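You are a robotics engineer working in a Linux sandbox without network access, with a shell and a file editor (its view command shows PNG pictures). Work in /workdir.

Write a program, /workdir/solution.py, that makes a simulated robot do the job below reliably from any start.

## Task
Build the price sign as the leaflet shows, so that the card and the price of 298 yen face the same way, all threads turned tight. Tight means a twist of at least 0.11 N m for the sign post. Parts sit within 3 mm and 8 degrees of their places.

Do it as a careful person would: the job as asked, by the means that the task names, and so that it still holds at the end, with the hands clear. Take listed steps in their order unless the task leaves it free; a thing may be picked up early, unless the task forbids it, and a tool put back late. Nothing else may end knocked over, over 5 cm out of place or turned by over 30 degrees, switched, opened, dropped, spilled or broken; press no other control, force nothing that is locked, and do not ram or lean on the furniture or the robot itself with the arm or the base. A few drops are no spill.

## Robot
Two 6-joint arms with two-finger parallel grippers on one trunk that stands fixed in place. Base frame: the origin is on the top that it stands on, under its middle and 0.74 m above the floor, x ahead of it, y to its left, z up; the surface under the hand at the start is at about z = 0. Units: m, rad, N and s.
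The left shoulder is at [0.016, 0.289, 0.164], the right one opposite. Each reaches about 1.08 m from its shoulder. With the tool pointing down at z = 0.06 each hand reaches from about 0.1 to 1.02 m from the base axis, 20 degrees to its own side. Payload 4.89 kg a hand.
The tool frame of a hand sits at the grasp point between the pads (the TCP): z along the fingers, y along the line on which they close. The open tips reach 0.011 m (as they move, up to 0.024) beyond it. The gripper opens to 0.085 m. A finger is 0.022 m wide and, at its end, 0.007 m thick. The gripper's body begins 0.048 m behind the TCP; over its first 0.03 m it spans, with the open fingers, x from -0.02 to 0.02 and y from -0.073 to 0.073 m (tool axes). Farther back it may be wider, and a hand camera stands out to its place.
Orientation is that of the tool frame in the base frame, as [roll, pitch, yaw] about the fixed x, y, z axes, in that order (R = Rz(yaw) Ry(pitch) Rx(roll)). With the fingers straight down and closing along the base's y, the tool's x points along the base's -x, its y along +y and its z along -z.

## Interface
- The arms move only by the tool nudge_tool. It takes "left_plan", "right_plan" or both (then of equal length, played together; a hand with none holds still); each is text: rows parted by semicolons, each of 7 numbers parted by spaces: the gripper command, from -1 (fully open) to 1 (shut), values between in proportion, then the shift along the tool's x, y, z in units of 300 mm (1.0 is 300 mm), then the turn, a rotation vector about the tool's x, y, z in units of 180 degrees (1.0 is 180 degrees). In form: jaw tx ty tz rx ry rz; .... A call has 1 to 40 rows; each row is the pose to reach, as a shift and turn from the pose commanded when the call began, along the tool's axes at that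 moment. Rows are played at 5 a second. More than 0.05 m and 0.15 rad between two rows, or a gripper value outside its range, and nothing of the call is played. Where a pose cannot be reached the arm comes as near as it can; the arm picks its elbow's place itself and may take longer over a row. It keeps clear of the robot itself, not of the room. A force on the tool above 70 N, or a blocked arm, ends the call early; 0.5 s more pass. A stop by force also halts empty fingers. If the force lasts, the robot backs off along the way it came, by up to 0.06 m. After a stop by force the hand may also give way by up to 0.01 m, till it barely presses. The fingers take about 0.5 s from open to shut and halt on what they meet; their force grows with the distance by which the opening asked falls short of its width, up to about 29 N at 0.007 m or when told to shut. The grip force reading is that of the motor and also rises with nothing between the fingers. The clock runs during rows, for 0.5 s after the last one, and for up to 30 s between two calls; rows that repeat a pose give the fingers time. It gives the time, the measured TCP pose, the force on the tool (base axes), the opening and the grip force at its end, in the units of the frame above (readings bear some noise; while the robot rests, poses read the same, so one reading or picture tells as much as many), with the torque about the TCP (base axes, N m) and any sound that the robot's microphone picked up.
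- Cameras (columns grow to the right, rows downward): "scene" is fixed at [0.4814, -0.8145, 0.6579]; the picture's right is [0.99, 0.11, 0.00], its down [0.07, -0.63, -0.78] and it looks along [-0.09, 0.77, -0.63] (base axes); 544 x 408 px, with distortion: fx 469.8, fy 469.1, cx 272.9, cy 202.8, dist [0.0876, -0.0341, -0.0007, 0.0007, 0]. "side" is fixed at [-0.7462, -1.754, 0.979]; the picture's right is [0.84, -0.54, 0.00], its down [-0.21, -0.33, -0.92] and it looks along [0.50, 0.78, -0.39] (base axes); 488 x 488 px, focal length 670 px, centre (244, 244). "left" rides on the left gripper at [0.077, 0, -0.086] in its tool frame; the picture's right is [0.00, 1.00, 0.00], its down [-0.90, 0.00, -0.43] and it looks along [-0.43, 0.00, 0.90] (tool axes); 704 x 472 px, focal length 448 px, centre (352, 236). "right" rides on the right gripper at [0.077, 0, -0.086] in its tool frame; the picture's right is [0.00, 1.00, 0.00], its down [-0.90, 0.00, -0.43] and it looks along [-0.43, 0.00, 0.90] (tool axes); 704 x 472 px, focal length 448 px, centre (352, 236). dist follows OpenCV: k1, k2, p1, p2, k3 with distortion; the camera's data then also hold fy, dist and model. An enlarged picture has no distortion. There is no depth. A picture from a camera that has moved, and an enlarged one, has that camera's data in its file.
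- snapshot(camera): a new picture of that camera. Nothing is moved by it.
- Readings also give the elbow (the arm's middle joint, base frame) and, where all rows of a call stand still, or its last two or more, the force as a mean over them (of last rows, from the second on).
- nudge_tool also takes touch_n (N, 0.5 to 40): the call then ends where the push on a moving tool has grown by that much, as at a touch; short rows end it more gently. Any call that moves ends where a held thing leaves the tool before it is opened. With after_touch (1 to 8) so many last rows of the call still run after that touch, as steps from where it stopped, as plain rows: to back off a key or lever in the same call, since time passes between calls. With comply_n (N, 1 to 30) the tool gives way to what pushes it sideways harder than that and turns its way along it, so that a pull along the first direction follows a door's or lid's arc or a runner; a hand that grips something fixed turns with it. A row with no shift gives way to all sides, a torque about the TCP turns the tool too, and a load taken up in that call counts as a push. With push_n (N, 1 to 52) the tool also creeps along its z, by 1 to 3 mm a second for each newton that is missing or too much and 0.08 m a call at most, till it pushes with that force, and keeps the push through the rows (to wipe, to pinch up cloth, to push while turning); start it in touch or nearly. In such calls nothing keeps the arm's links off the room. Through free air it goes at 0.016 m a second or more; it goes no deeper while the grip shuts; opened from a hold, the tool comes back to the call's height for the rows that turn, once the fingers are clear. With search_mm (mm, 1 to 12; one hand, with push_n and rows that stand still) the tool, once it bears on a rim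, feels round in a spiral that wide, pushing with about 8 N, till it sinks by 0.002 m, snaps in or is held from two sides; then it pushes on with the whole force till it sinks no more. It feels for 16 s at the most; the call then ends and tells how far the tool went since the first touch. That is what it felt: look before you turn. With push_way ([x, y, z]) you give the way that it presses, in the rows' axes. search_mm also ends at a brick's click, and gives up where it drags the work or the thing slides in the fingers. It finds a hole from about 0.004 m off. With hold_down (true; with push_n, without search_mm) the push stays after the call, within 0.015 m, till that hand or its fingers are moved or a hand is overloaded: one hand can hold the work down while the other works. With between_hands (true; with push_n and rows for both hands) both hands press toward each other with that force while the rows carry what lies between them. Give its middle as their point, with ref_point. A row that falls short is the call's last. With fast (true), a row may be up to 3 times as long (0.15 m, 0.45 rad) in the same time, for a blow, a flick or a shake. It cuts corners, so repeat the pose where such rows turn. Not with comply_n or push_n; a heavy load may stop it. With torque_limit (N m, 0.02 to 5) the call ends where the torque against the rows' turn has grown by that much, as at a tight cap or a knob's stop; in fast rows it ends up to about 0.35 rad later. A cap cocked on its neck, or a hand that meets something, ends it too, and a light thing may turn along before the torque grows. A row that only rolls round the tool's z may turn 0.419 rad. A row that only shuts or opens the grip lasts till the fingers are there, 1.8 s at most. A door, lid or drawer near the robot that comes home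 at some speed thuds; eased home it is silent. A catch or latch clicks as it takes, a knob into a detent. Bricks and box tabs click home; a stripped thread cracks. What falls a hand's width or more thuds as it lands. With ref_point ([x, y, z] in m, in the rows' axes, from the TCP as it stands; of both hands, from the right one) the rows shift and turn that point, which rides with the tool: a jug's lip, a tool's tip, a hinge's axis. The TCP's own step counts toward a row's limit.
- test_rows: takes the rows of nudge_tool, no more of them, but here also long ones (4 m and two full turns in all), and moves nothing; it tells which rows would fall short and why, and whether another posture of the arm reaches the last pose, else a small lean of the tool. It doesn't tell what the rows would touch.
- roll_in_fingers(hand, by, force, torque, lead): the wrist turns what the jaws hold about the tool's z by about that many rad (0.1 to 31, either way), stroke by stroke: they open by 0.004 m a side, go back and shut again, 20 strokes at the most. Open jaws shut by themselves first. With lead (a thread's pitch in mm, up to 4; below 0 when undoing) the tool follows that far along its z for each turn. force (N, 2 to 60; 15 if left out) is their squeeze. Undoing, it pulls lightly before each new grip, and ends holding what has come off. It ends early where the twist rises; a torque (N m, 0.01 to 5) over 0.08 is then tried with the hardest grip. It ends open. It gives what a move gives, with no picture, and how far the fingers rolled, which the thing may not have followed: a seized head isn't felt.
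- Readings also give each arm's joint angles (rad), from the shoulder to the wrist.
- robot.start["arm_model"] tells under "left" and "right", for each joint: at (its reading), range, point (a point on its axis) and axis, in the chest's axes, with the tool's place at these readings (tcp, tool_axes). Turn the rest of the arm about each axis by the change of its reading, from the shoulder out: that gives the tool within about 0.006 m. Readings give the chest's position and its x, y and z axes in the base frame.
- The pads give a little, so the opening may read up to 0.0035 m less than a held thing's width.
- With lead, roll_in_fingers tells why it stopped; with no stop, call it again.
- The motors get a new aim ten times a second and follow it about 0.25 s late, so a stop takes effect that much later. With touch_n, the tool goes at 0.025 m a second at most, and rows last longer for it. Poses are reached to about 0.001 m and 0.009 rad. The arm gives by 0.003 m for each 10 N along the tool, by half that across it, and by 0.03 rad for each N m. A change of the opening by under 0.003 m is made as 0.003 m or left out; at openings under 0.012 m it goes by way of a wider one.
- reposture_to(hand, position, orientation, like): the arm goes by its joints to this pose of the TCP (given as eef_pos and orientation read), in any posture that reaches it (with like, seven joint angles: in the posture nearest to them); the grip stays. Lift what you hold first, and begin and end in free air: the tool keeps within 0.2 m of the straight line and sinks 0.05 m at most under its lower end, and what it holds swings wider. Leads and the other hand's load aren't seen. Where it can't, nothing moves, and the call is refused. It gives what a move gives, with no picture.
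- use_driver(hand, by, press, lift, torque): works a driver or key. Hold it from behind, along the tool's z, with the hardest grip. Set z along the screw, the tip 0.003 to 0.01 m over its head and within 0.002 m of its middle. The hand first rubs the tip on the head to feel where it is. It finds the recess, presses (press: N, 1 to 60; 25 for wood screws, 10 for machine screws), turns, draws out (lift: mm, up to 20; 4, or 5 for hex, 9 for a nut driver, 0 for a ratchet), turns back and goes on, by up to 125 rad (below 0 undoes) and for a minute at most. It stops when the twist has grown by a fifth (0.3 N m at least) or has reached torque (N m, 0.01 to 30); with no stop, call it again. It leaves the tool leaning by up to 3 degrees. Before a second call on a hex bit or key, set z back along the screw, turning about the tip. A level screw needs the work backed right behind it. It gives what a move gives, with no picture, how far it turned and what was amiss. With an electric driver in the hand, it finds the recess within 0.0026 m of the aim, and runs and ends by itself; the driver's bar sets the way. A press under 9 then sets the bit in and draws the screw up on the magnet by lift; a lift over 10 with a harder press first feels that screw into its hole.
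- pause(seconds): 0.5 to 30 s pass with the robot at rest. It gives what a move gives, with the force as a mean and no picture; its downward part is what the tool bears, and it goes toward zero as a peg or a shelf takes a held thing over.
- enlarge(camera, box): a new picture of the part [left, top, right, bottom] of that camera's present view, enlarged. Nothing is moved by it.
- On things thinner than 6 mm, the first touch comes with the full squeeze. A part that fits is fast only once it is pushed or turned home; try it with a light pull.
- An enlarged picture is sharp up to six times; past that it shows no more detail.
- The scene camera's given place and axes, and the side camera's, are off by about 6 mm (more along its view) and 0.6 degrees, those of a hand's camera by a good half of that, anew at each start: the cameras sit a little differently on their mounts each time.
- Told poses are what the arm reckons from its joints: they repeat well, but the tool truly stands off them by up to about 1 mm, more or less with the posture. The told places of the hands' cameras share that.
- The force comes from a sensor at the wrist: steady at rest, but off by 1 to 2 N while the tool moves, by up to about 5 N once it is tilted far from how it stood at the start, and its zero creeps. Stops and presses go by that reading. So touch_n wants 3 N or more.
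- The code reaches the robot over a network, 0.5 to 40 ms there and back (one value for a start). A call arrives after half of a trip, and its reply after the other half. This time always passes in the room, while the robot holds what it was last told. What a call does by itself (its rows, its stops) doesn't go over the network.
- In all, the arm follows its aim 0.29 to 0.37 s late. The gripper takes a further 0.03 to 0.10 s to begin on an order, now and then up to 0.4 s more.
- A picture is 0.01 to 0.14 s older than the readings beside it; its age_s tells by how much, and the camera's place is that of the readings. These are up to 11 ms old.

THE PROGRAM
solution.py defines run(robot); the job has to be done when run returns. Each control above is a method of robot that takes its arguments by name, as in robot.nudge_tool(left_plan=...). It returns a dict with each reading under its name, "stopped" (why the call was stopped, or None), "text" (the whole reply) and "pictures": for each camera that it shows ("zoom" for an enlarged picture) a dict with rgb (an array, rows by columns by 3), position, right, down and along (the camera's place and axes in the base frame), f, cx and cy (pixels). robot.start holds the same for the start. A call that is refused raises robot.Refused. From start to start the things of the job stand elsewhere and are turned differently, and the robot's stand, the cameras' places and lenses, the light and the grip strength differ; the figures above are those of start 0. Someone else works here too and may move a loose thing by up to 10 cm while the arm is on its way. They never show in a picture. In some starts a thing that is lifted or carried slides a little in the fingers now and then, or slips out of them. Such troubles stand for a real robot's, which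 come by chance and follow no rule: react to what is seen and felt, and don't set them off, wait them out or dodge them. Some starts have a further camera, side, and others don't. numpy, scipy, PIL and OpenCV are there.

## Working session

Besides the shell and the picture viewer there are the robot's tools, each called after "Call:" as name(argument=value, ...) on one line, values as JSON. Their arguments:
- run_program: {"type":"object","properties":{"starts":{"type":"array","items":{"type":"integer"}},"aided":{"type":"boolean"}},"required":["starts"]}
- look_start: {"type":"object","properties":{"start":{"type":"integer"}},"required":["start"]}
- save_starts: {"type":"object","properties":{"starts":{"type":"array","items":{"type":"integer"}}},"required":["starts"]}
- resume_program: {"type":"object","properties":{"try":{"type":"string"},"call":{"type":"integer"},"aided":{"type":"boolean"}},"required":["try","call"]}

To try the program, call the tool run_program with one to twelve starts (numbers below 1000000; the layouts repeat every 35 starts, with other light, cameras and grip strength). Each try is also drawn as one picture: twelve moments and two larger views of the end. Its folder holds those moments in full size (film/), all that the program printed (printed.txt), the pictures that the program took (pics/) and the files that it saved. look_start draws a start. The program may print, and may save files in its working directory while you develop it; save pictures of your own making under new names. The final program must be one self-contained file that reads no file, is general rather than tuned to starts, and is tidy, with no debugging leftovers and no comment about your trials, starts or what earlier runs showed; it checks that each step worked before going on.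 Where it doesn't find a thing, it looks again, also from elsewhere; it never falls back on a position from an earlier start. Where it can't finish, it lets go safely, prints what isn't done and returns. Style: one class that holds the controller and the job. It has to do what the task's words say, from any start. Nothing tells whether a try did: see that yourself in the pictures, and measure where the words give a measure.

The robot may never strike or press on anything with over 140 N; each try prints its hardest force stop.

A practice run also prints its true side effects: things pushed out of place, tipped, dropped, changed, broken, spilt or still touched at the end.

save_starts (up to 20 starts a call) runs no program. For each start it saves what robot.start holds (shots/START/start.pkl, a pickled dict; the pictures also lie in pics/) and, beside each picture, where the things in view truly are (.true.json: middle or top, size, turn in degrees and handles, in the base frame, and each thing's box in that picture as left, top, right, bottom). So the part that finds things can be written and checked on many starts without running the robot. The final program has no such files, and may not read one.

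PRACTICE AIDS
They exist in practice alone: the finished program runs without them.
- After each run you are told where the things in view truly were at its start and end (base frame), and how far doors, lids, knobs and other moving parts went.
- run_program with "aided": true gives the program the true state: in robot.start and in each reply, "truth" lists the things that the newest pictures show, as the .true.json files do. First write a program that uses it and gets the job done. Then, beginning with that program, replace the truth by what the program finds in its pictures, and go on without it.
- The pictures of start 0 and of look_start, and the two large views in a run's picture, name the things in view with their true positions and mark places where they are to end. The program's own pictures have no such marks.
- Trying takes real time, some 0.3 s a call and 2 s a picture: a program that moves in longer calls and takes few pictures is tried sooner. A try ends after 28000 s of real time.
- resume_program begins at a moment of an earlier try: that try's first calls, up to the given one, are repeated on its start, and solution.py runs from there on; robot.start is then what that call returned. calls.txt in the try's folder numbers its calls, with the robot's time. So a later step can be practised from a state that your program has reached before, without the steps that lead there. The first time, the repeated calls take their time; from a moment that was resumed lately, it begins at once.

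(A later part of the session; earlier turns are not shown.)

View /workdir/dev/scenes0.png

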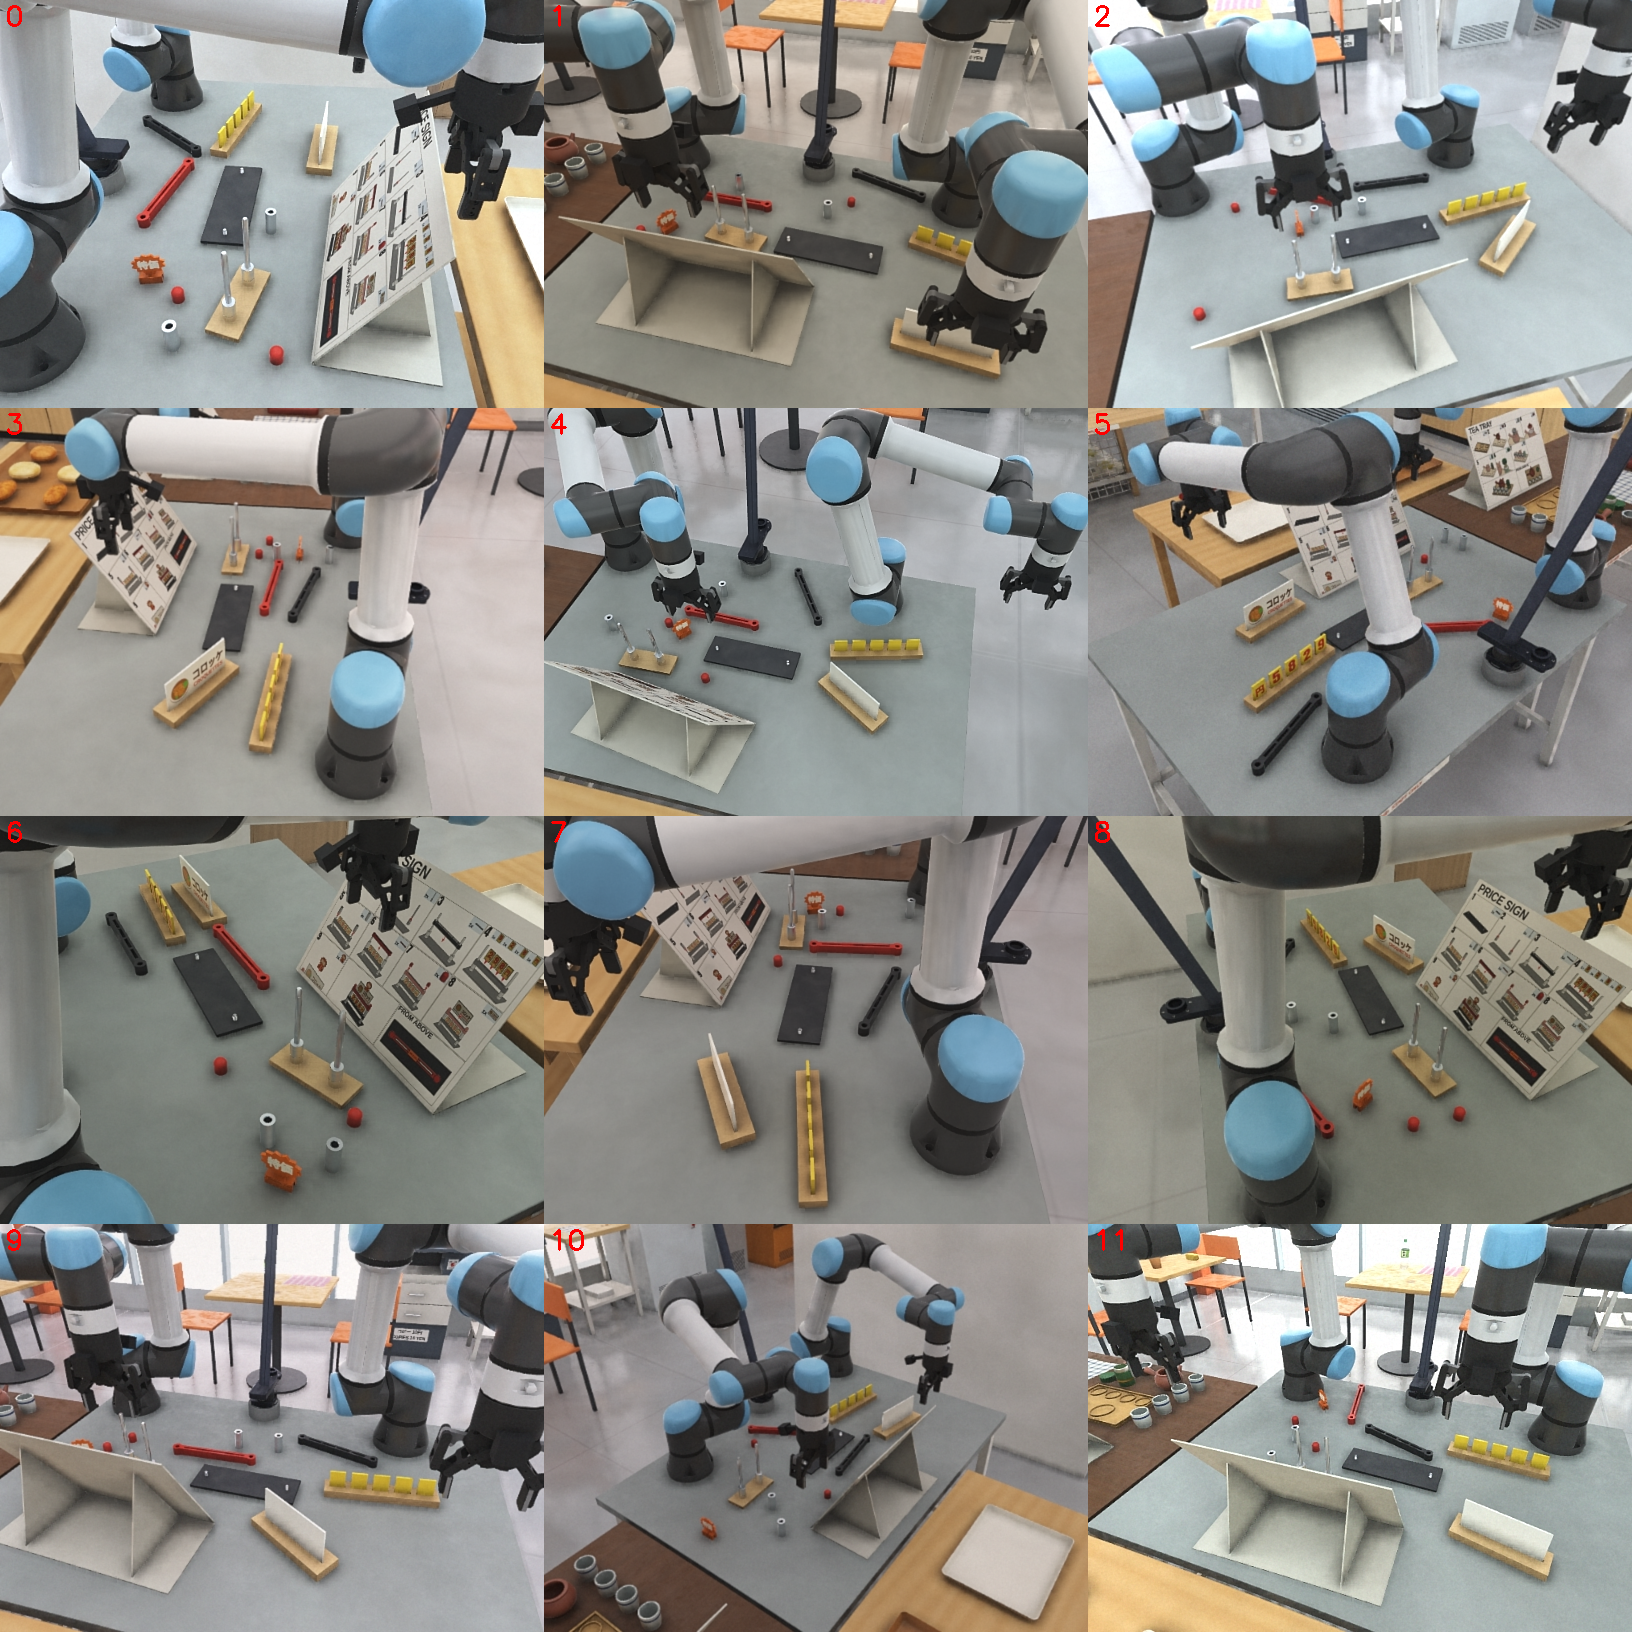

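View /workdir/dev/scenes1.png

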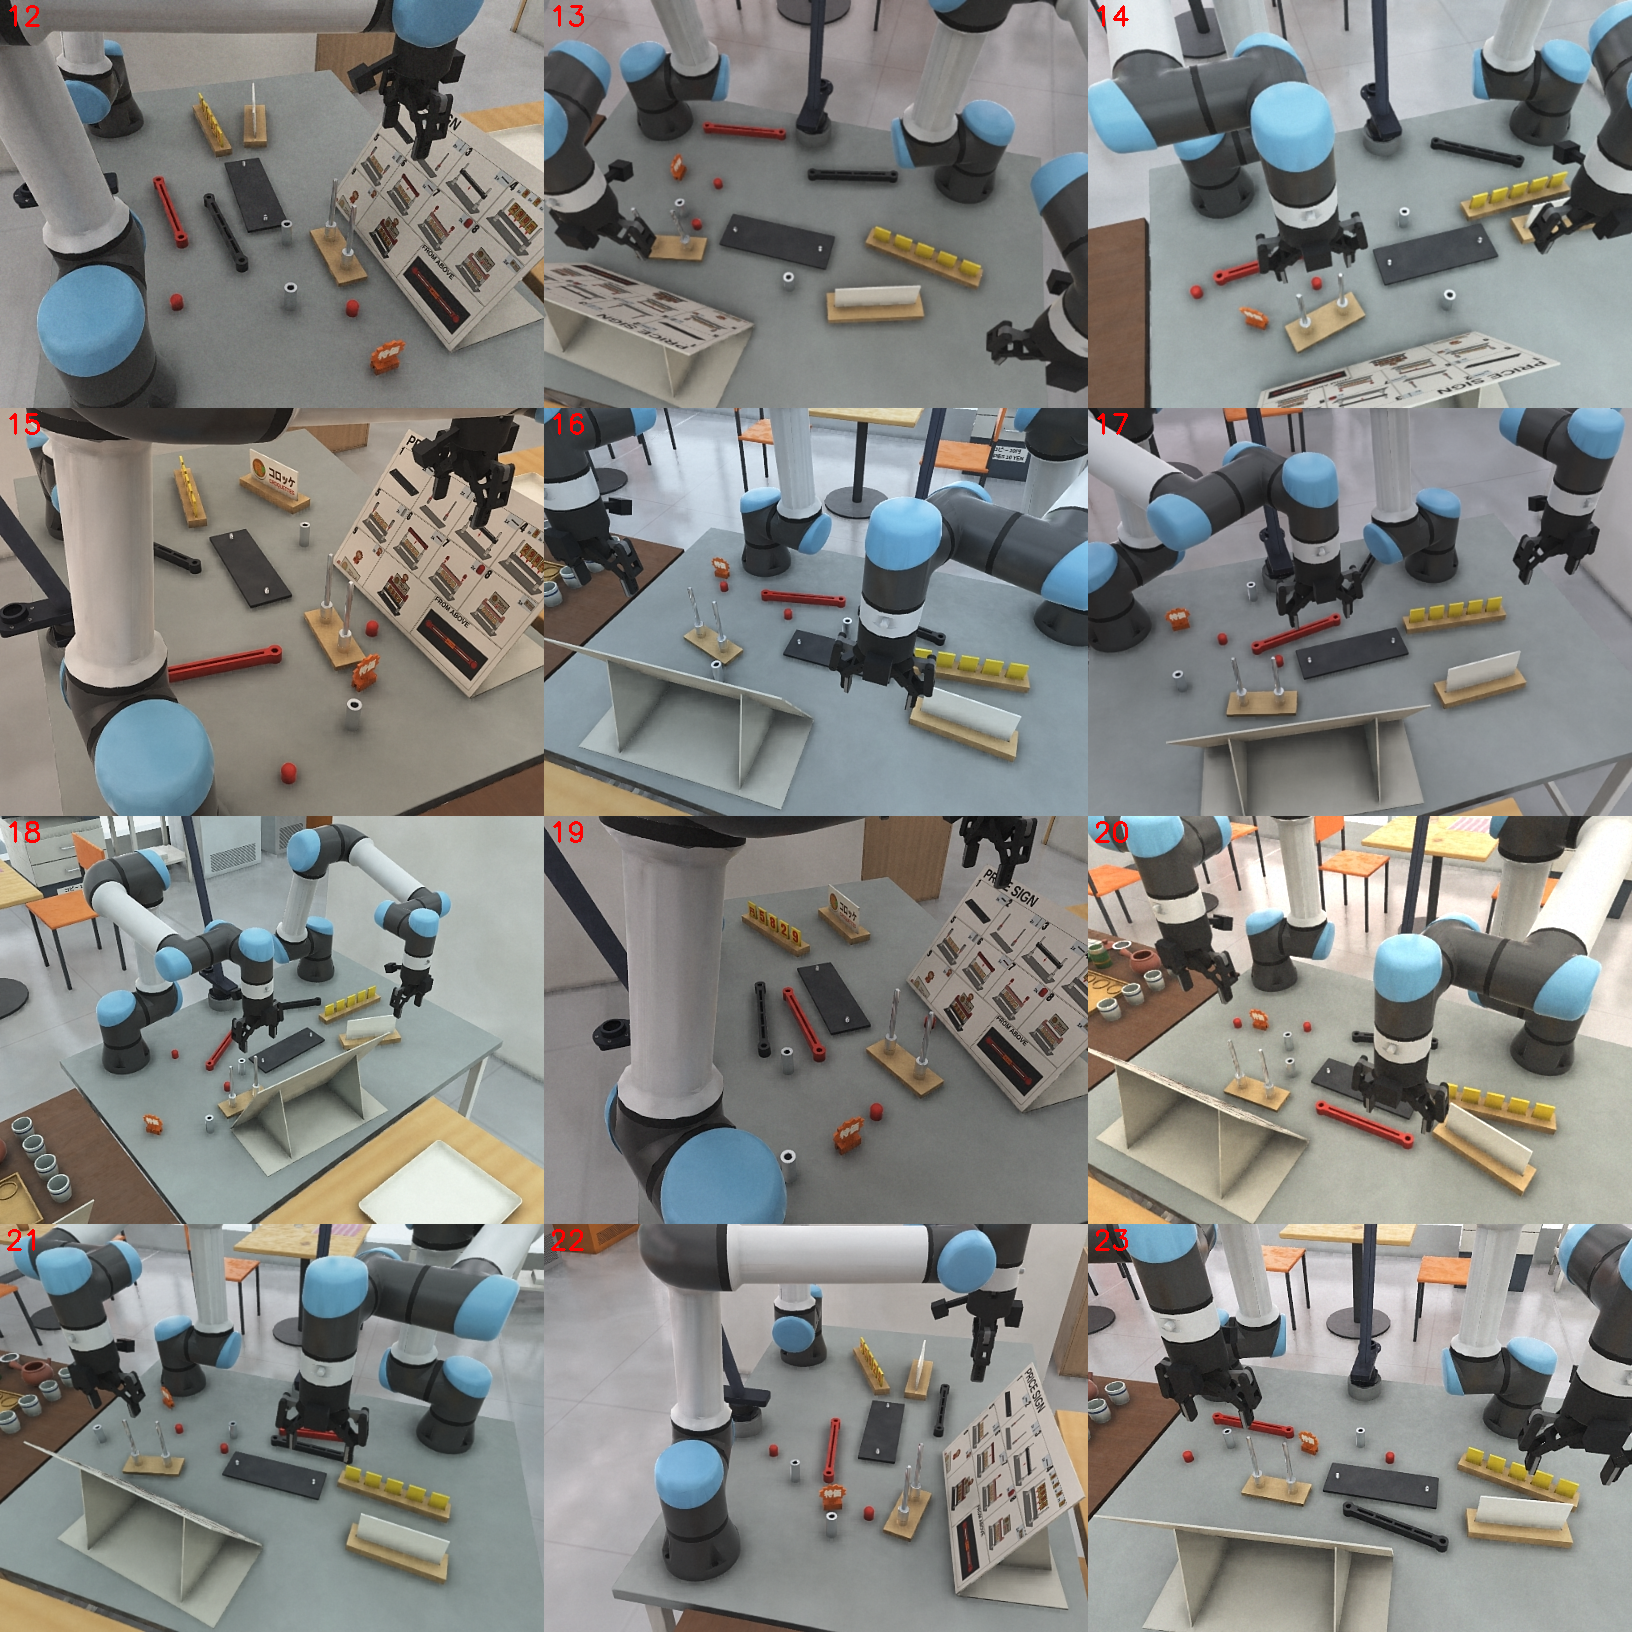

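View /workdir/dev/scenes2.png

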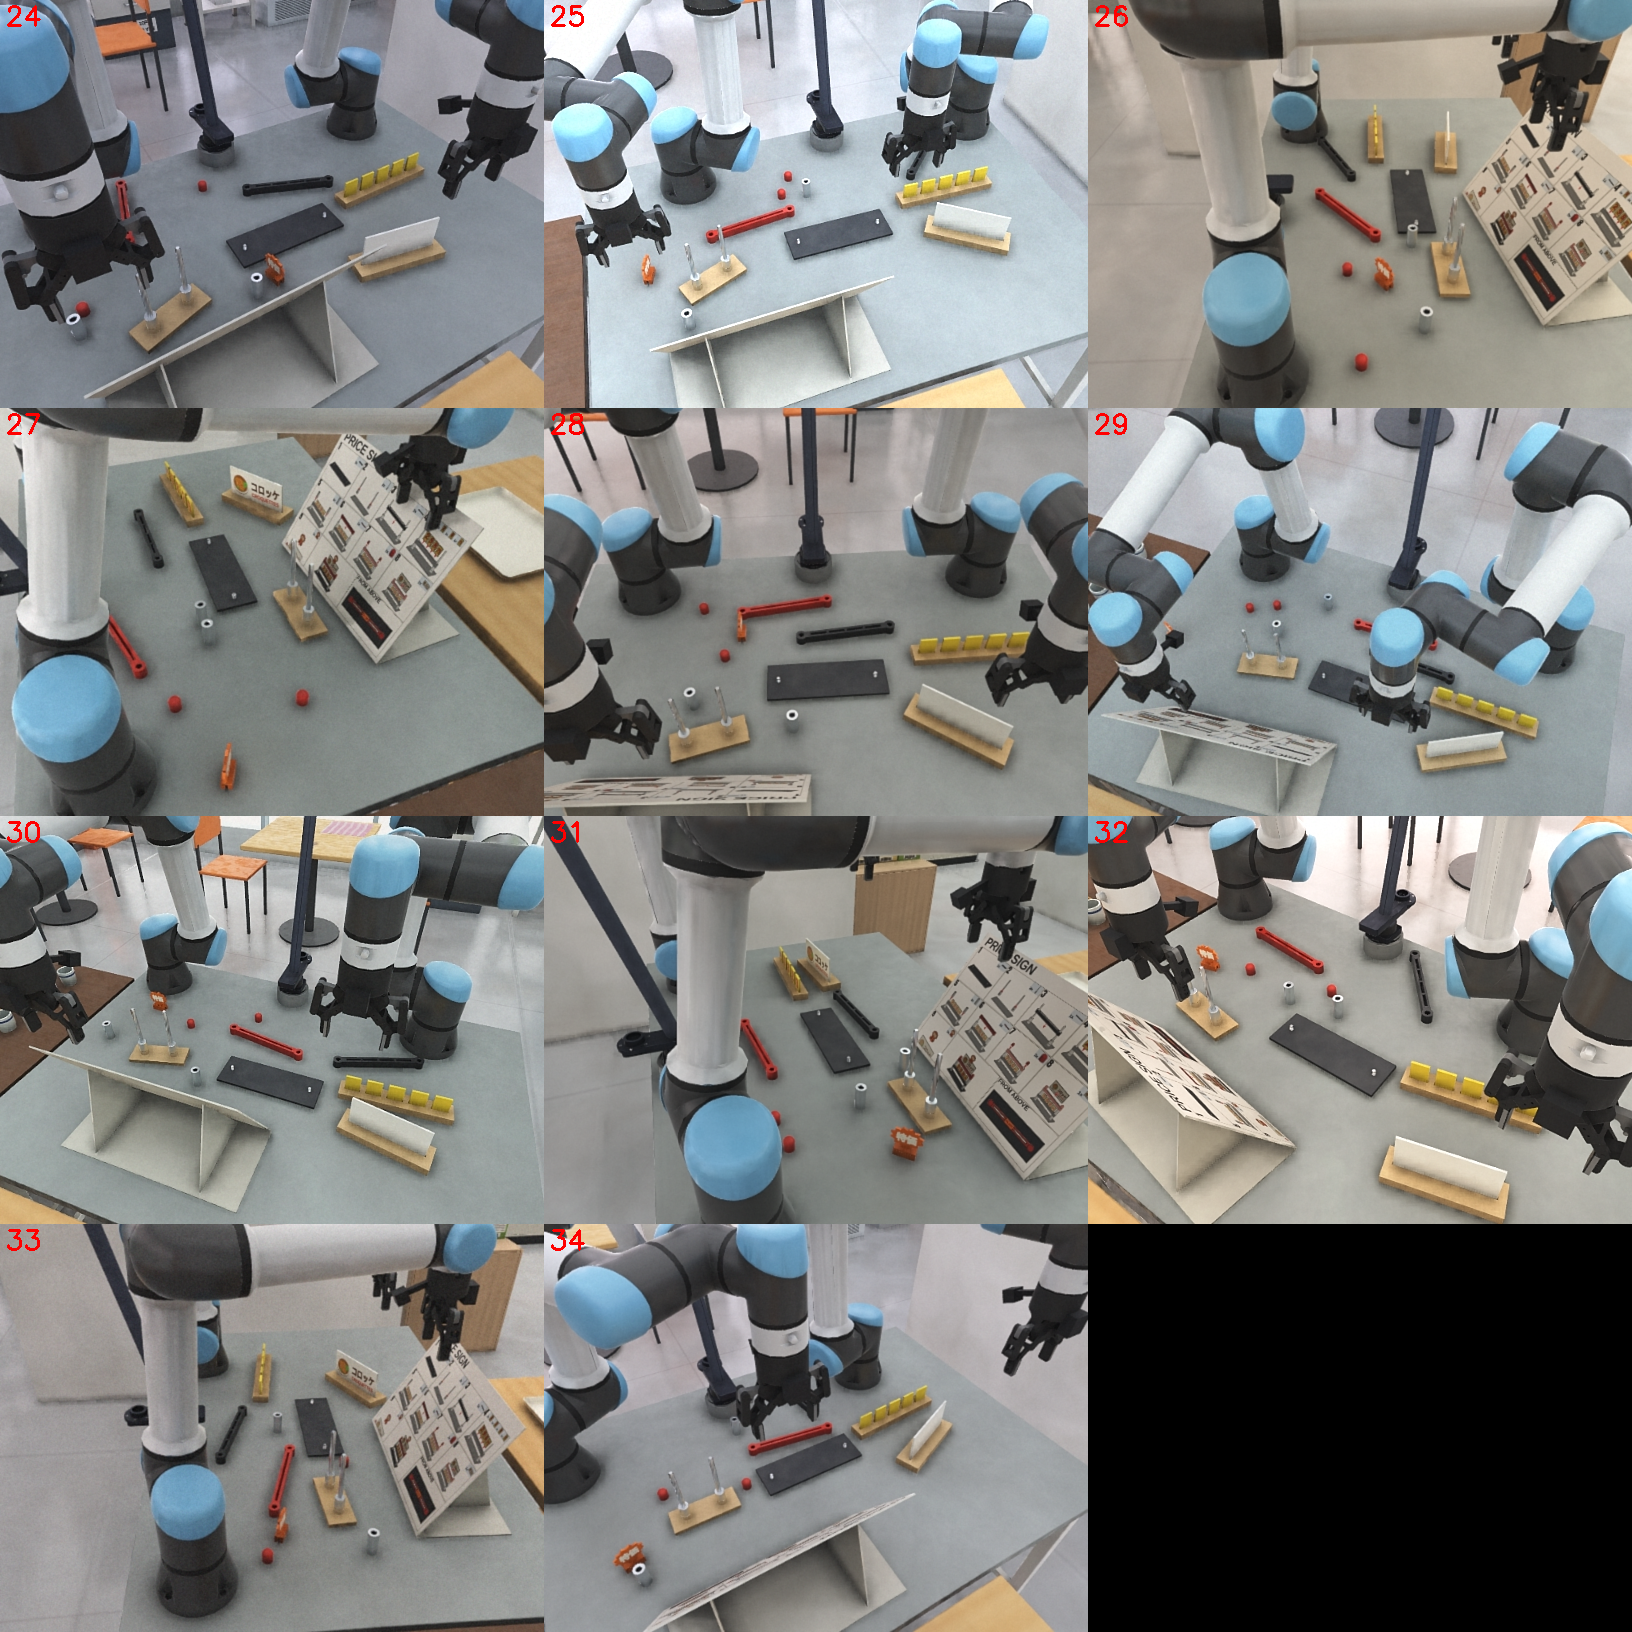

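```bash
cd /workdir; cat > dev/truth.py <<'EOF'
import json, glob, numpy as np
def things(s):
    out=[]
    for f in sorted(glob.glob(f'/workdir/shots/{s}/pics/*.true.json')):
        for t in json.load(open(f))['things']:
            if not any(o['name']==t['name'] and np.allclose(o['centre'],t['centre'],atol=0.004) for o in out):
                out.append(t)
    return out
if __name__=='__main__':
    by={}
    for s in range(35):
        for t in things(s):
            by.setdefault(t['name'],[]).append((s,t))
    for n,l in by.items():
        c=np.array([t['centre'] for s,t in l]); y=np.array([t['yaw'] for s,t in l])
        print(n,len(l),'min',c.min(0),'max',c.max(0),'size',set(tuple(t['size']) for s,t in l), 'keys', set(k for s,t in l for k in t))
        print('   yaws',y.astype(int).tolist())
EOF
python3 dev/truth.py
```

```text
spacer tube 70 min [ 0.046 -0.502  0.026] max [0.519 0.141 0.026] size {(0.022, 0.022, 0.052)} keys {'foot_top_z', 'name', 'centre', 'tilt', 'yaw', 'size', 'box'}
   yaws [-67, -49, -151, -74, -137, -138, -95, -77, -14, 109, 22, -163, 98, -123, -61, -130, -173, 1, 139, 144, -91, 24, 2, 31, -18, 23, -172, 9, -109, -17, 158, 116, -165, 107, 167, 174, -108, 53, -2, -34, -150, -103, 98, 158, 60, -113, 19, -43, -158, 172, 27, 103, -179, -125, 2, -44, 100, -119, -44, 6, 144, -126, 85, 89, 27, -164, -77, 122, -172, -115]
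red end cap 70 min [ 0.11  -0.497  0.013] max [0.525 0.128 0.013] size {(0.022, 0.022, 0.026)} keys {'foot_top_z', 'name', 'centre', 'tilt', 'yaw', 'size'}
   yaws [79, 87, 9, -15, 55, 105, -152, -94, -166, -157, 99, -168, -179, -112, 47, -124, -31, 92, 141, 135, -91, 16, -172, 51, -3, 4, 17, 5, -112, -90, -116, -90, -58, 117, 68, -127, -144, -5, -177, 28, 26, 11, -6, -80, 89, -58, -133, 20, 104, 53, 100, -116, 33, -107, 103, -101, -89, 35, -62, -24, -153, 175, -93, 48, -84, 126, -92, -149, 83, -45]
black price rail 35 min [ 0.015 -0.105  0.011] max [0.505 0.495 0.011] size {(0.235, 0.025, 0.022)} keys {'foot_top_z', 'name', 'centre', 'tilt', 'yaw', 'size', 'box'}
   yaws [-38, 72, 86, -105, 32, 108, -87, -108, -125, 74, -83, 72, 98, 103, -124, -57, -101, -39, -116, 80, 108, -91, -92, -103, -110, 136, 115, 93, -85, 89, 110, 95, 38, 73, 9]
red card rail 35 min [ 0.046 -0.343  0.011] max [0.464 0.189 0.011] size {(0.235, 0.025, 0.022)} keys {'foot_top_z', 'name', 'centre', 'tilt', 'yaw', 'size'}
   yaws [-102, -89, -120, -95, -92, 52, -86, -176, 110, -88, 31, 12, -82, 98, -86, 172, 102, 100, 119, -88, -89, -82, 97, -95, -11, 96, -50, 105, -82, 93, -99, 96, 83, -105, -97]
yen tile 34 min [0.233 0.29  0.034] max [0.35  0.55  0.034] size {(0.036, 0.005, 0.056)} keys {'foot_top_z', 'name', 'centre', 'tilt', 'yaw', 'size', 'box'}
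   yaws [-102, -84, -95, -75, -82, -92, -80, -82, -83, -98, -93, -85, -100, -88, -98, -83, -96, -95, -67, -81, -96, -66, -108, -87, -91, -92, -86, -89, -89, -87, -92, -77, -97, -85]
eight tile 35 min [0.228 0.191 0.034] max [0.346 0.451 0.034] size {(0.036, 0.005, 0.056)} keys {'foot_top_z', 'name', 'centre', 'tilt', 'yaw', 'size'}
   yaws [-102, -102, -84, -95, -75, -82, -92, -80, -82, -83, -98, -93, -85, -100, -88, -98, -83, -96, -95, -67, -81, -96, -66, -108, -87, -91, -92, -86, -89, -89, -87, -92, -77, -97, -85]
two tile 35 min [0.224 0.142 0.034] max [0.344 0.402 0.034] size {(0.036, 0.005, 0.056)} keys {'foot_top_z', 'name', 'centre', 'tilt', 'yaw', 'size'}
   yaws [-102, -102, -84, -95, -75, -82, -92, -80, -82, -83, -98, -93, -85, -100, -88, -98, -83, -96, -95, -67, -81, -96, -66, -108, -87, -91, -92, -86, -89, -89, -87, -92, -77, -97, -85]
nine tile 35 min [0.22  0.092 0.034] max [0.348 0.353 0.034] size {(0.036, 0.005, 0.056)} keys {'foot_top_z', 'name', 'centre', 'tilt', 'yaw', 'size'}
   yaws [-102, -102, -84, -95, -75, -82, -92, -80, -82, -83, -98, -93, -85, -100, -88, -98, -83, -96, -95, -67, -81, -96, -66, -108, -87, -91, -92, -86, -89, -89, -87, -92, -77, -97, -85]
croquette card 35 min [0.357 0.17  0.051] max [0.541 0.432 0.051] size {(0.17, 0.004, 0.09)} keys {'foot_top_z', 'name', 'centre', 'tilt', 'yaw', 'size', 'box'}
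   yaws [-94, -92, -53, -122, -123, -83, -87, -62, -70, -124, -100, -102, -103, -72, -90, -70, -95, -89, -117, -81, -105, -93, -93, -85, -99, -126, -99, -58, -125, -60, -100, -84, -75, -62, -67]
orange offer flag 35 min [ 0.095 -0.6    0.033] max [ 0.457 -0.076  0.033] size {(0.058, 0.018, 0.065)} keys {'foot_top_z', 'name', 'centre', 'tilt', 'yaw', 'size'}
   yaws [-168, 156, -180, -91, -37, 10, -50, 17, -149, -65, 0, 51, 6, -178, 55, -166, -92, -87, -148, 15, 96, -119, 19, -107, -169, 164, -55, -116, 1, -115, -90, -42, -77, -113, -74]
sign post 70 min [ 0.301 -0.451  0.088] max [ 0.493 -0.046  0.088] size {(0.022, 0.022, 0.151)} keys {'foot_top_z', 'name', 'centre', 'tilt', 'yaw', 'size'}
   yaws [77, 77, 83, 83, 86, 86, 90, 90, 92, 92, 88, 88, 114, 114, 95, 95, 104, 104, 71, 71, 92, 92, 87, 87, 92, 92, 101, 101, 104, 104, 86, 86, 72, 72, 74, 74, 83, 83, 108, 108, 92, 92, 104, 104, 77, 77, 88, 88, 108, 108, 112, 112, 89, 89, 91, 91, 103, 103, 104, 104, 104, 104, 91, 91, 81, 81, 94, 94, 89, 89]
price sign leaflet 35 min [ 0.531 -0.322  0.133] max [ 0.654 -0.027  0.133] size {(0.42, 0.193, 0.265)} keys {'foot_top_z', 'name', 'centre', 'tilt', 'yaw', 'size', 'box'}
   yaws [-94, -88, -84, -92, -98, -88, -87, -94, -81, -94, -91, -88, -84, -96, -90, -86, -88, -98, -96, -89, -91, -99, -85, -87, -88, -89, -81, -86, -93, -83, -90, -93, -98, -92, -90]
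card rack 23 min [0.401 0.17  0.01 ] max [0.542 0.42  0.01 ] size {(0.2, 0.06, 0.02)} keys {'foot_top_z', 'name', 'centre', 'tilt', 'yaw', 'size', 'box'}
   yaws [-94, -92, -53, -83, -70, -100, -102, -70, -95, -89, -117, -81, -105, -93, -85, -99, -99, -58, -125, -60, -100, -62, -67]
peg block 12 min [ 0.335 -0.414  0.012] max [ 0.472 -0.127  0.012] size {(0.15, 0.06, 0.024)} keys {'foot_top_z', 'name', 'centre', 'tilt', 'yaw', 'size'}
   yaws [-97, -90, -66, -85, -109, -88, -79, -76, -76, -68, -89, -99]
sign foot 1 min [0.36  0.11  0.011] max [0.36  0.11  0.011] size {(0.26, 0.09, 0.021)} keys {'foot_top_z', 'name', 'centre', 'tilt', 'yaw', 'size'}
   yaws [-90]
```

```bash
cd /workdir; cat > dev/base0.py <<'EOF'
import numpy as np, cv2, pickle, time
from scipy.spatial.transform import Rotation as Rot

CAM_P = np.array([0.077, 0, -0.086])
def down(yaw=0.0, pitch=0.0):
    """tool down; yaw 0: camera on the robot side; pitch>0 leans the fingers forward"""
    R0 = np.diag([-1.0, 1.0, -1.0])
    return Rot.from_euler('z', yaw).as_matrix() @ Rot.from_euler('y', -pitch).as_matrix() @ R0

class Bot:
    def __init__(s, robot):
        s.r = robot; s.last = robot.start; s.jaw = {'left': -1.0, 'right': -1.0}; s.n = 0
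    def pose(s, h):
        return np.array(s.last[h + '_eef_pos']), Rot.from_euler('xyz', s.last[h + '_orientation']).as_matrix()
    def rows(s, h, wps, step=0.045, rstep=0.13):
        p0, R0 = s.pose(h); p, R = p0, R0; out = []
        for (q, Q) in wps:
            q = np.asarray(q, float); Q = R if Q is None else Q
            rv = Rot.from_matrix(R.T @ Q).as_rotvec()
            n = max(1, int(np.ceil(max(np.linalg.norm(q - p) / step, np.linalg.norm(rv) / rstep))))
            for i in range(1, n + 1):
                pi = p + (q - p) * i / n; Ri = R @ Rot.from_rotvec(rv * i / n).as_matrix()
                out.append([s.jaw[h], *(R0.T @ (pi - p0) / 0.3), *(Rot.from_matrix(R0.T @ Ri).as_rotvec() / np.pi)])
            p, R = q, Q
        return out
    def play(s, h, rows, **kw):
        txt = '; '.join(' '.join('%.6f' % v for v in r) for r in rows)
        s.last = s.r.nudge_tool(**{h + '_plan': txt}, **kw)
        return s.last
    def go(s, h, *wps, step=0.045, rstep=0.13, **kw):
        r = s.play(h, s.rows(h, wps, step, rstep), **kw)
        p, R = s.pose(h)
        print('go', h, 't=%.1f' % r['clock'], 'err', np.round((p - wps[-1][0]) * 1000, 2), 'rot', None if wps[-1][1] is None else np.round(Rot.from_matrix(R @ wps[-1][1].T).as_rotvec(), 4), 'F', r[h + '_ft_force'], 'w', r[h + '_grip_width'], 'stop', r['stopped'], 'q', r[h + '_joint angles'], list(r.get('pictures', {})))
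        return r
    def save(s, name, pic):
        pickle.dump(pic, open(name + '.pkl', 'wb'))
        cv2.imwrite(name + '.png', pic['rgb'][:, :, ::-1])
    def snap(s, cam, name):
        r = s.r.snapshot(camera=cam); s.save(name, r['pictures'][cam]); return r
    def zoom(s, cam, box, name):
        r = s.r.enlarge(camera=cam, box=[int(v) for v in box]); s.save(name, r['pictures']['zoom']); return r
EOF
cat dev/base0.py > solution.py; cat >> solution.py <<'EOF'

def run(robot):
    b = Bot(robot)
    print([m for m in dir(robot) if not m.startswith('_')])
    p, R = b.pose('right')
    Q = down(0, np.radians(35))
    cam = np.array([0.30, -0.19, 0.33])
    r = b.go('right', (p + [0, 0, 0.08], R), (np.array([0.42, -0.25, 0.38]), R), (cam - Q @ CAM_P, Q))
    print(r['text']); print({k: v for k, v in r.items() if k not in ('text', 'pictures')})
    r = b.snap('right', 'leaf'); print(r['text']); print({k: v for k, v in r.items() if k not in ('text', 'pictures')})
    for i in range(3):
        for j in range(3):
            r = b.zoom('right', [20 + i * 210, j * 130, 20 + i * 210 + 264, j * 130 + 177], f'z{i}{j}')
    print(r['text']); print({k: (v if k != 'rgb' else v.shape) for k, v in r['pictures']['zoom'].items()})
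EOF
```

```text
(no output)
```

Call:
run_program(starts=[0], aided=true)

```text
start 0: the program ran to its end; ended at 4 s after 11 calls; force stops 0; side effects: none; picture: runs/003_start0/film.png
truly, at the start (base frame, m): spacer tube middle [0.399, -0.116, 0.026], turned -67.0 degrees; red end cap middle [0.259, -0.307, 0.013], turned 79.0 degrees; spacer tube middle [0.276, -0.398, 0.026], turned -49.0 degrees; red end cap middle [0.441, -0.404, 0.013], turned 87.0 degrees; black price rail middle [0.102, 0.205, 0.011], turned -38.0 degrees; red card rail middle [0.159, -0.022, 0.011], turned -102.0 degrees; yen tile middle [0.288, 0.361, 0.034], turned -102.0 degrees; eight tile middle [0.267, 0.263, 0.034], turned -102.0 degrees; two tile middle [0.257, 0.214, 0.034], turned -102.0 degrees; nine tile middle [0.246, 0.165, 0.034], turned -102.0 degrees; croquette card middle [0.494, 0.186, 0.051], turned -94.0 degrees; orange offer flag middle [0.199, -0.269, 0.033], turned -168.0 degrees; sign post middle [0.376, -0.266, 0.088], turned 77.0 degrees; sign post middle [0.357, -0.343, 0.088], turned 77.0 degrees; price sign leaflet middle [0.603, -0.205, 0.133], turned -94.0 degrees; card rack middle [0.495, 0.186, 0.01], turned -94.0 degrees
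truly, at the end (base frame, m): spacer tube middle [0.399, -0.116, 0.026], turned -67.0 degrees; red end cap middle [0.259, -0.307, 0.013], turned 79.0 degrees; spacer tube middle [0.276, -0.398, 0.026], turned -49.0 degrees; red end cap middle [0.441, -0.404, 0.013], turned 87.0 degrees; black price rail middle [0.102, 0.205, 0.011], turned -38.0 degrees; red card rail middle [0.159, -0.022, 0.011], turned -102.0 degrees; yen tile middle [0.288, 0.361, 0.034], turned -102.0 degrees; eight tile middle [0.267, 0.263, 0.034], turned -102.0 degrees; two tile middle [0.257, 0.214, 0.034], turned -102.0 degrees; nine tile middle [0.246, 0.165, 0.034], turned -102.0 degrees; croquette card middle [0.494, 0.186, 0.051], turned -94.0 degrees; orange offer flag middle [0.199, -0.269, 0.033], turned -168.0 degrees; sign post middle [0.376, -0.266, 0.088], turned 77.0 degrees; sign post middle [0.357, -0.343, 0.088], turned 77.0 degrees; card rack middle [0.495, 0.186, 0.01], turned -94.0 degrees; price sign leaflet middle [0.603, -0.205, 0.133], turned -94.0 degrees
 0, 'foot_top_z': [0.0, 0.052]}, {'name': 'red end cap', 'centre': [0.259, -0.307, 0.013], 'size': [0.022, 0.022, 0.026], 'yaw': 79.0, 'tilt': 0, 'foot_top_z': [0.0, 0.027]}, {'name': 'spacer tube', 'centre': [0.276, -0.398, 0.026], 'size': [0.022, 0.022, 0.052], 'yaw': -49.0, 'tilt': 0, 'foot_top_z': [0.0, 0.052]}, {'name': 'red end cap', 'centre': [0.441, -0.404, 0.013], 'size': [0.022, 0.022, 0.026], 'yaw': 87.0, 'tilt': 0, 'foot_top_z': [0.0, 0.027]}, {'name': 'black price rail', 'centre': [0.102, 0.205, 0.011], 'size': [0.235, 0.025, 0.022], 'yaw': -38.0, 'tilt': 0, 'foot_top_z': [0.0, 0.022]}, {'name': 'red card rail', 'centre': [0.159, -0.022, 0.011], 'size': [0.235, 0.025, 0.022], 'yaw': -102.0, 'tilt': 0, 'foot_top_z':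 [0.0, 0.022]}, {'name': 'yen tile', 'centre': [0.288, 0.361, 0.034], 'size': [0.036, 0.005, 0.056], 'yaw': -102.0, 'tilt': 0, 'foot_top_z': [0.006, 0.062]}, {'name': 'eight tile', 'centre': [0.267, 0.263, 0.034], 'size': [0.036, 0.005, 0.056], 'yaw': -102.0, 'tilt': 0, 'foot_top_z': [0.006, 0.062]}, {'name': 'two tile', 'centre': [0.257, 0.214, 0.034], 'size': [0.036, 0.005, 0.056], 'yaw': -102.0, 'tilt': 0, 'foot_top_z': [0.006, 0.062]}, {'name': 'nine tile', 'centre': [0.246, 0.165, 0.034], 'size': [0.036, 0.005, 0.056], 'yaw': -102.0, 'tilt': 0, 'foot_top_z': [0.006, 0.062]}, {'name': 'croquette card', 'centre': [0.494, 0.186, 0.051], 'size': [0.17, 0.004, 0.09], 'yaw': -94.0, 'tilt': 1, 'foot_top_z': [0.006, 0.096]}, {'name': 'orange offer flag', 'centre': [0.199, -0.269, 0.033], 'size': [0.058, 0.018, 0.065], 'yaw': -168.0, 'tilt': 0, 'foot_top_z': [0.0, 0.065]}, {'name': 'sign post', 'centre': [0.376, -0.266, 0.088], 'size': [0.022, 0.022, 0.151], 'yaw': 77.0, 'tilt': 0, 'foot_top_z': [0.012, 0.163]}, {'name': 'sign post', 'centre': [0.357, -0.343, 0.088], 'size': [0.022, 0.022, 0.151], 'yaw': 77.0, 'tilt': 0, 'foot_top_z': [0.012, 0.163]}, {'name': 'card rack', 'centre': [0.495, 0.186, 0.01], 'size': [0.2, 0.06, 0.02], 'yaw': -94.0, 'tilt': 0, 'foot_top_z': [0.0, 0.02]}, {'name': 'price sign leaflet', 'centre': [0.603, -0.205, 0.133], 'size': [0.42, 0.193, 0.265], 'yaw': -94.0, 'tilt': 0, 'foot_top_z': [0.0, 0.265]}]}
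2.67 times; it has an f, cx and cy of its own
{'position': array([ 0.2999, -0.1907,  0.3294]), 'right': array([0.0016, 1.    , 0.0039]), 'down': array([ 0.4927, -0.0042,  0.8702]), 'along': array([ 8.702e-01,  6.000e-04, -4.928e-01]), 'f': 1195.1, 'cx': -234.7, 'cy': -64.0, 'age_s': 0.048, 'rgb': (472, 704, 3)}
```

```bash
cd /workdir; ls -R runs/003_start0; cut -c1-600 runs/003_start0/printed.txt; cat runs/003_start0/calls.txt | cut -c1-300
```

```text
runs/003_start0:
calls.txt
film
film.png
leaf.pkl
leaf.png
pics
printed.txt
solution.py
z00.pkl
z00.png
z01.pkl
z01.png
z02.pkl
z02.png
z10.pkl
z10.png
z11.pkl
z11.png
z12.pkl
z12.png
z20.pkl
z20.png
z21.pkl
z21.png
z22.pkl
z22.png

runs/003_start0/film:
00_0s.png
01_0s.png
02_0s.png
03_0s.png
04_0s.png
05_0s.png
06_4s.png
07_4s.png
08_4s.png
09_4s.png
10_4s.png
11_4s.png

runs/003_start0/pics:
000_left.json
000_left.png
000_right.json
000_right.png
000_scene.json
000_scene.png
000_side.json
000_side.png
002_right.json
002_right.png
003_zoom.json
003_zoom.png
004_zoom.json
004_zoom.png
005_zoom.json
005_zoom.png
006_zoom.json
006_zoom.png
007_zoom.json
007_zoom.png
008_zoom.json
008_zoom.png
009_zoom.json
009_zoom.png
010_zoom.json
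010_zoom.png
011_zoom.json
011_zoom.png
['Refused', 'start']
go right t=3.3 err [-0.6  -0.3   0.08] rot [ 0.0029 -0.0021 -0.0035] F [-0.4, -1.0, 0.4] w 0.0852 stop None q [0.38, -0.435, 0.0, 2.271, 2.412, 1.785, 0.321] []
clock: 3.3
left_eef_pos: [0.5491, 0.1153, 0.2746]
left_orientation: [3.142, 0.0, -3.141]
left_ft_force: [-0.2, 0.0, 0.0]
left_torque: [0.0, -0.03, 0.0]
left_grip_width: 0.0852
left_grip_force: 0.0
left_joint angles: [0.323, 0.175, 0.0, 1.564, 1.738, 1.571, 0.323]
left_elbow: [0.1279, 0.3898, 0.583]
right_eef_pos: [0.4118, -0.1903, 0.3038]
right_orientation: [3.138, 0.613, 3.136]
right_ft_force: [-0.4, -1.0, 0.4]
right_torque: [0.14, -0.04, 0.09]
right_grip_width: 0.0852
right_grip_force: 0.0
right_joint angles: [0.38, -0.435, 0.0, 2.271, 2.412, 1.785, 0.321]
right_elbow: [-0.1089, -0.48, 0.549]
right joints allow a turn about the tool's z of: [2.618, -3.316]
chest position: [0.0, 0.0001, 0.1639]
chest axes: [[1.0, 0.0, 0.0], [0.0, 1.0, 0.0], [0.0, 0.0, 1.0]]
{'stopped': None, 'clock': 3.3, 'left_eef_pos': [0.5491, 0.1153, 0.2746], 'left_orientation': [3.142, 0.0, -3.141], 'left_ft_force': [-0.2, 0.0, 0.0], 'left_torque': [0.0, -0.03, 0.0], 'left_grip_width': 0.0852, 'left_grip_force': 0.0, 'left_joint angles': [0.323, 0.175, 0.0, 1.564, 1.738, 1.571, 0.323], 'left_elbow': [0.1279, 0.3898, 0.583], 'right_eef_pos': [0.4118, -0.1903, 0.3038], 'right_orientation': [3.138, 0.613, 3.136], 'right_ft_force': [-0.4, -1.0, 0.4], 'right_torque': [0.14, -0.04, 0.09], 'right_grip_width': 0.0852, 'right_grip_force': 0.0, 'right_joint angles': [0.38, -0.435, 0.0
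taken
{'stopped': None, 'taken': '', 'truth': [{'name': 'spacer tube', 'centre': [0.399, -0.116, 0.026], 'size': [0.022, 0.022, 0.052], 'yaw': -67.0, 'tilt': 0, 'foot_top_z': [0.0, 0.052]}, {'name': 'red end cap', 'centre': [0.259, -0.307, 0.013], 'size': [0.022, 0.022, 0.026], 'yaw': 79.0, 'tilt': 0, 'foot_top_z': [0.0, 0.027]}, {'name': 'spacer tube', 'centre': [0.276, -0.398, 0.026], 'size': [0.022, 0.022, 0.052], 'yaw': -49.0, 'tilt': 0, 'foot_top_z': [0.0, 0.052]}, {'name': 'red end cap', 'centre': [0.441, -0.404, 0.013], 'size': [0.022, 0.022, 0.026], 'yaw': 87.0, 'tilt': 0, 'foot_top_z': [0.0
2.67 times; it has an f, cx and cy of its own
{'position': array([ 0.2999, -0.1907,  0.3294]), 'right': array([0.0016, 1.    , 0.0039]), 'down': array([ 0.4927, -0.0042,  0.8702]), 'along': array([ 8.702e-01,  6.000e-04, -4.928e-01]), 'f': 1195.1, 'cx': -234.7, 'cy': -64.0, 'age_s': 0.048, 'rgb': (472, 704, 3)}
1 3.3 s nudge_tool
2 3.3 s snapshot
3 3.4 s enlarge
4 3.5 s enlarge
5 3.5 s enlarge
6 3.6 s enlarge
7 3.7 s enlarge
8 3.7 s enlarge
9 3.8 s enlarge
10 3.9 s enlarge
11 3.9 s enlarge
```

```bash
cd /workdir; python3 -c "
import cv2,numpy as np
d='runs/003_start0/'
im=np.zeros((int(437*2.667)+5,int(684*2.667)+5,3),np.uint8)
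for i in range(3):
  for j in range(3):
    z=cv2.imread(d+f'z{i}{j}.png'); x=int(round(i*210*2.667)); y=int(round(j*130*2.667)); im[y:y+472,x:x+704]=z
cv2.imwrite('dev/leaf.png',im[::-1,::-1])
"
```

```text
(no output)
```

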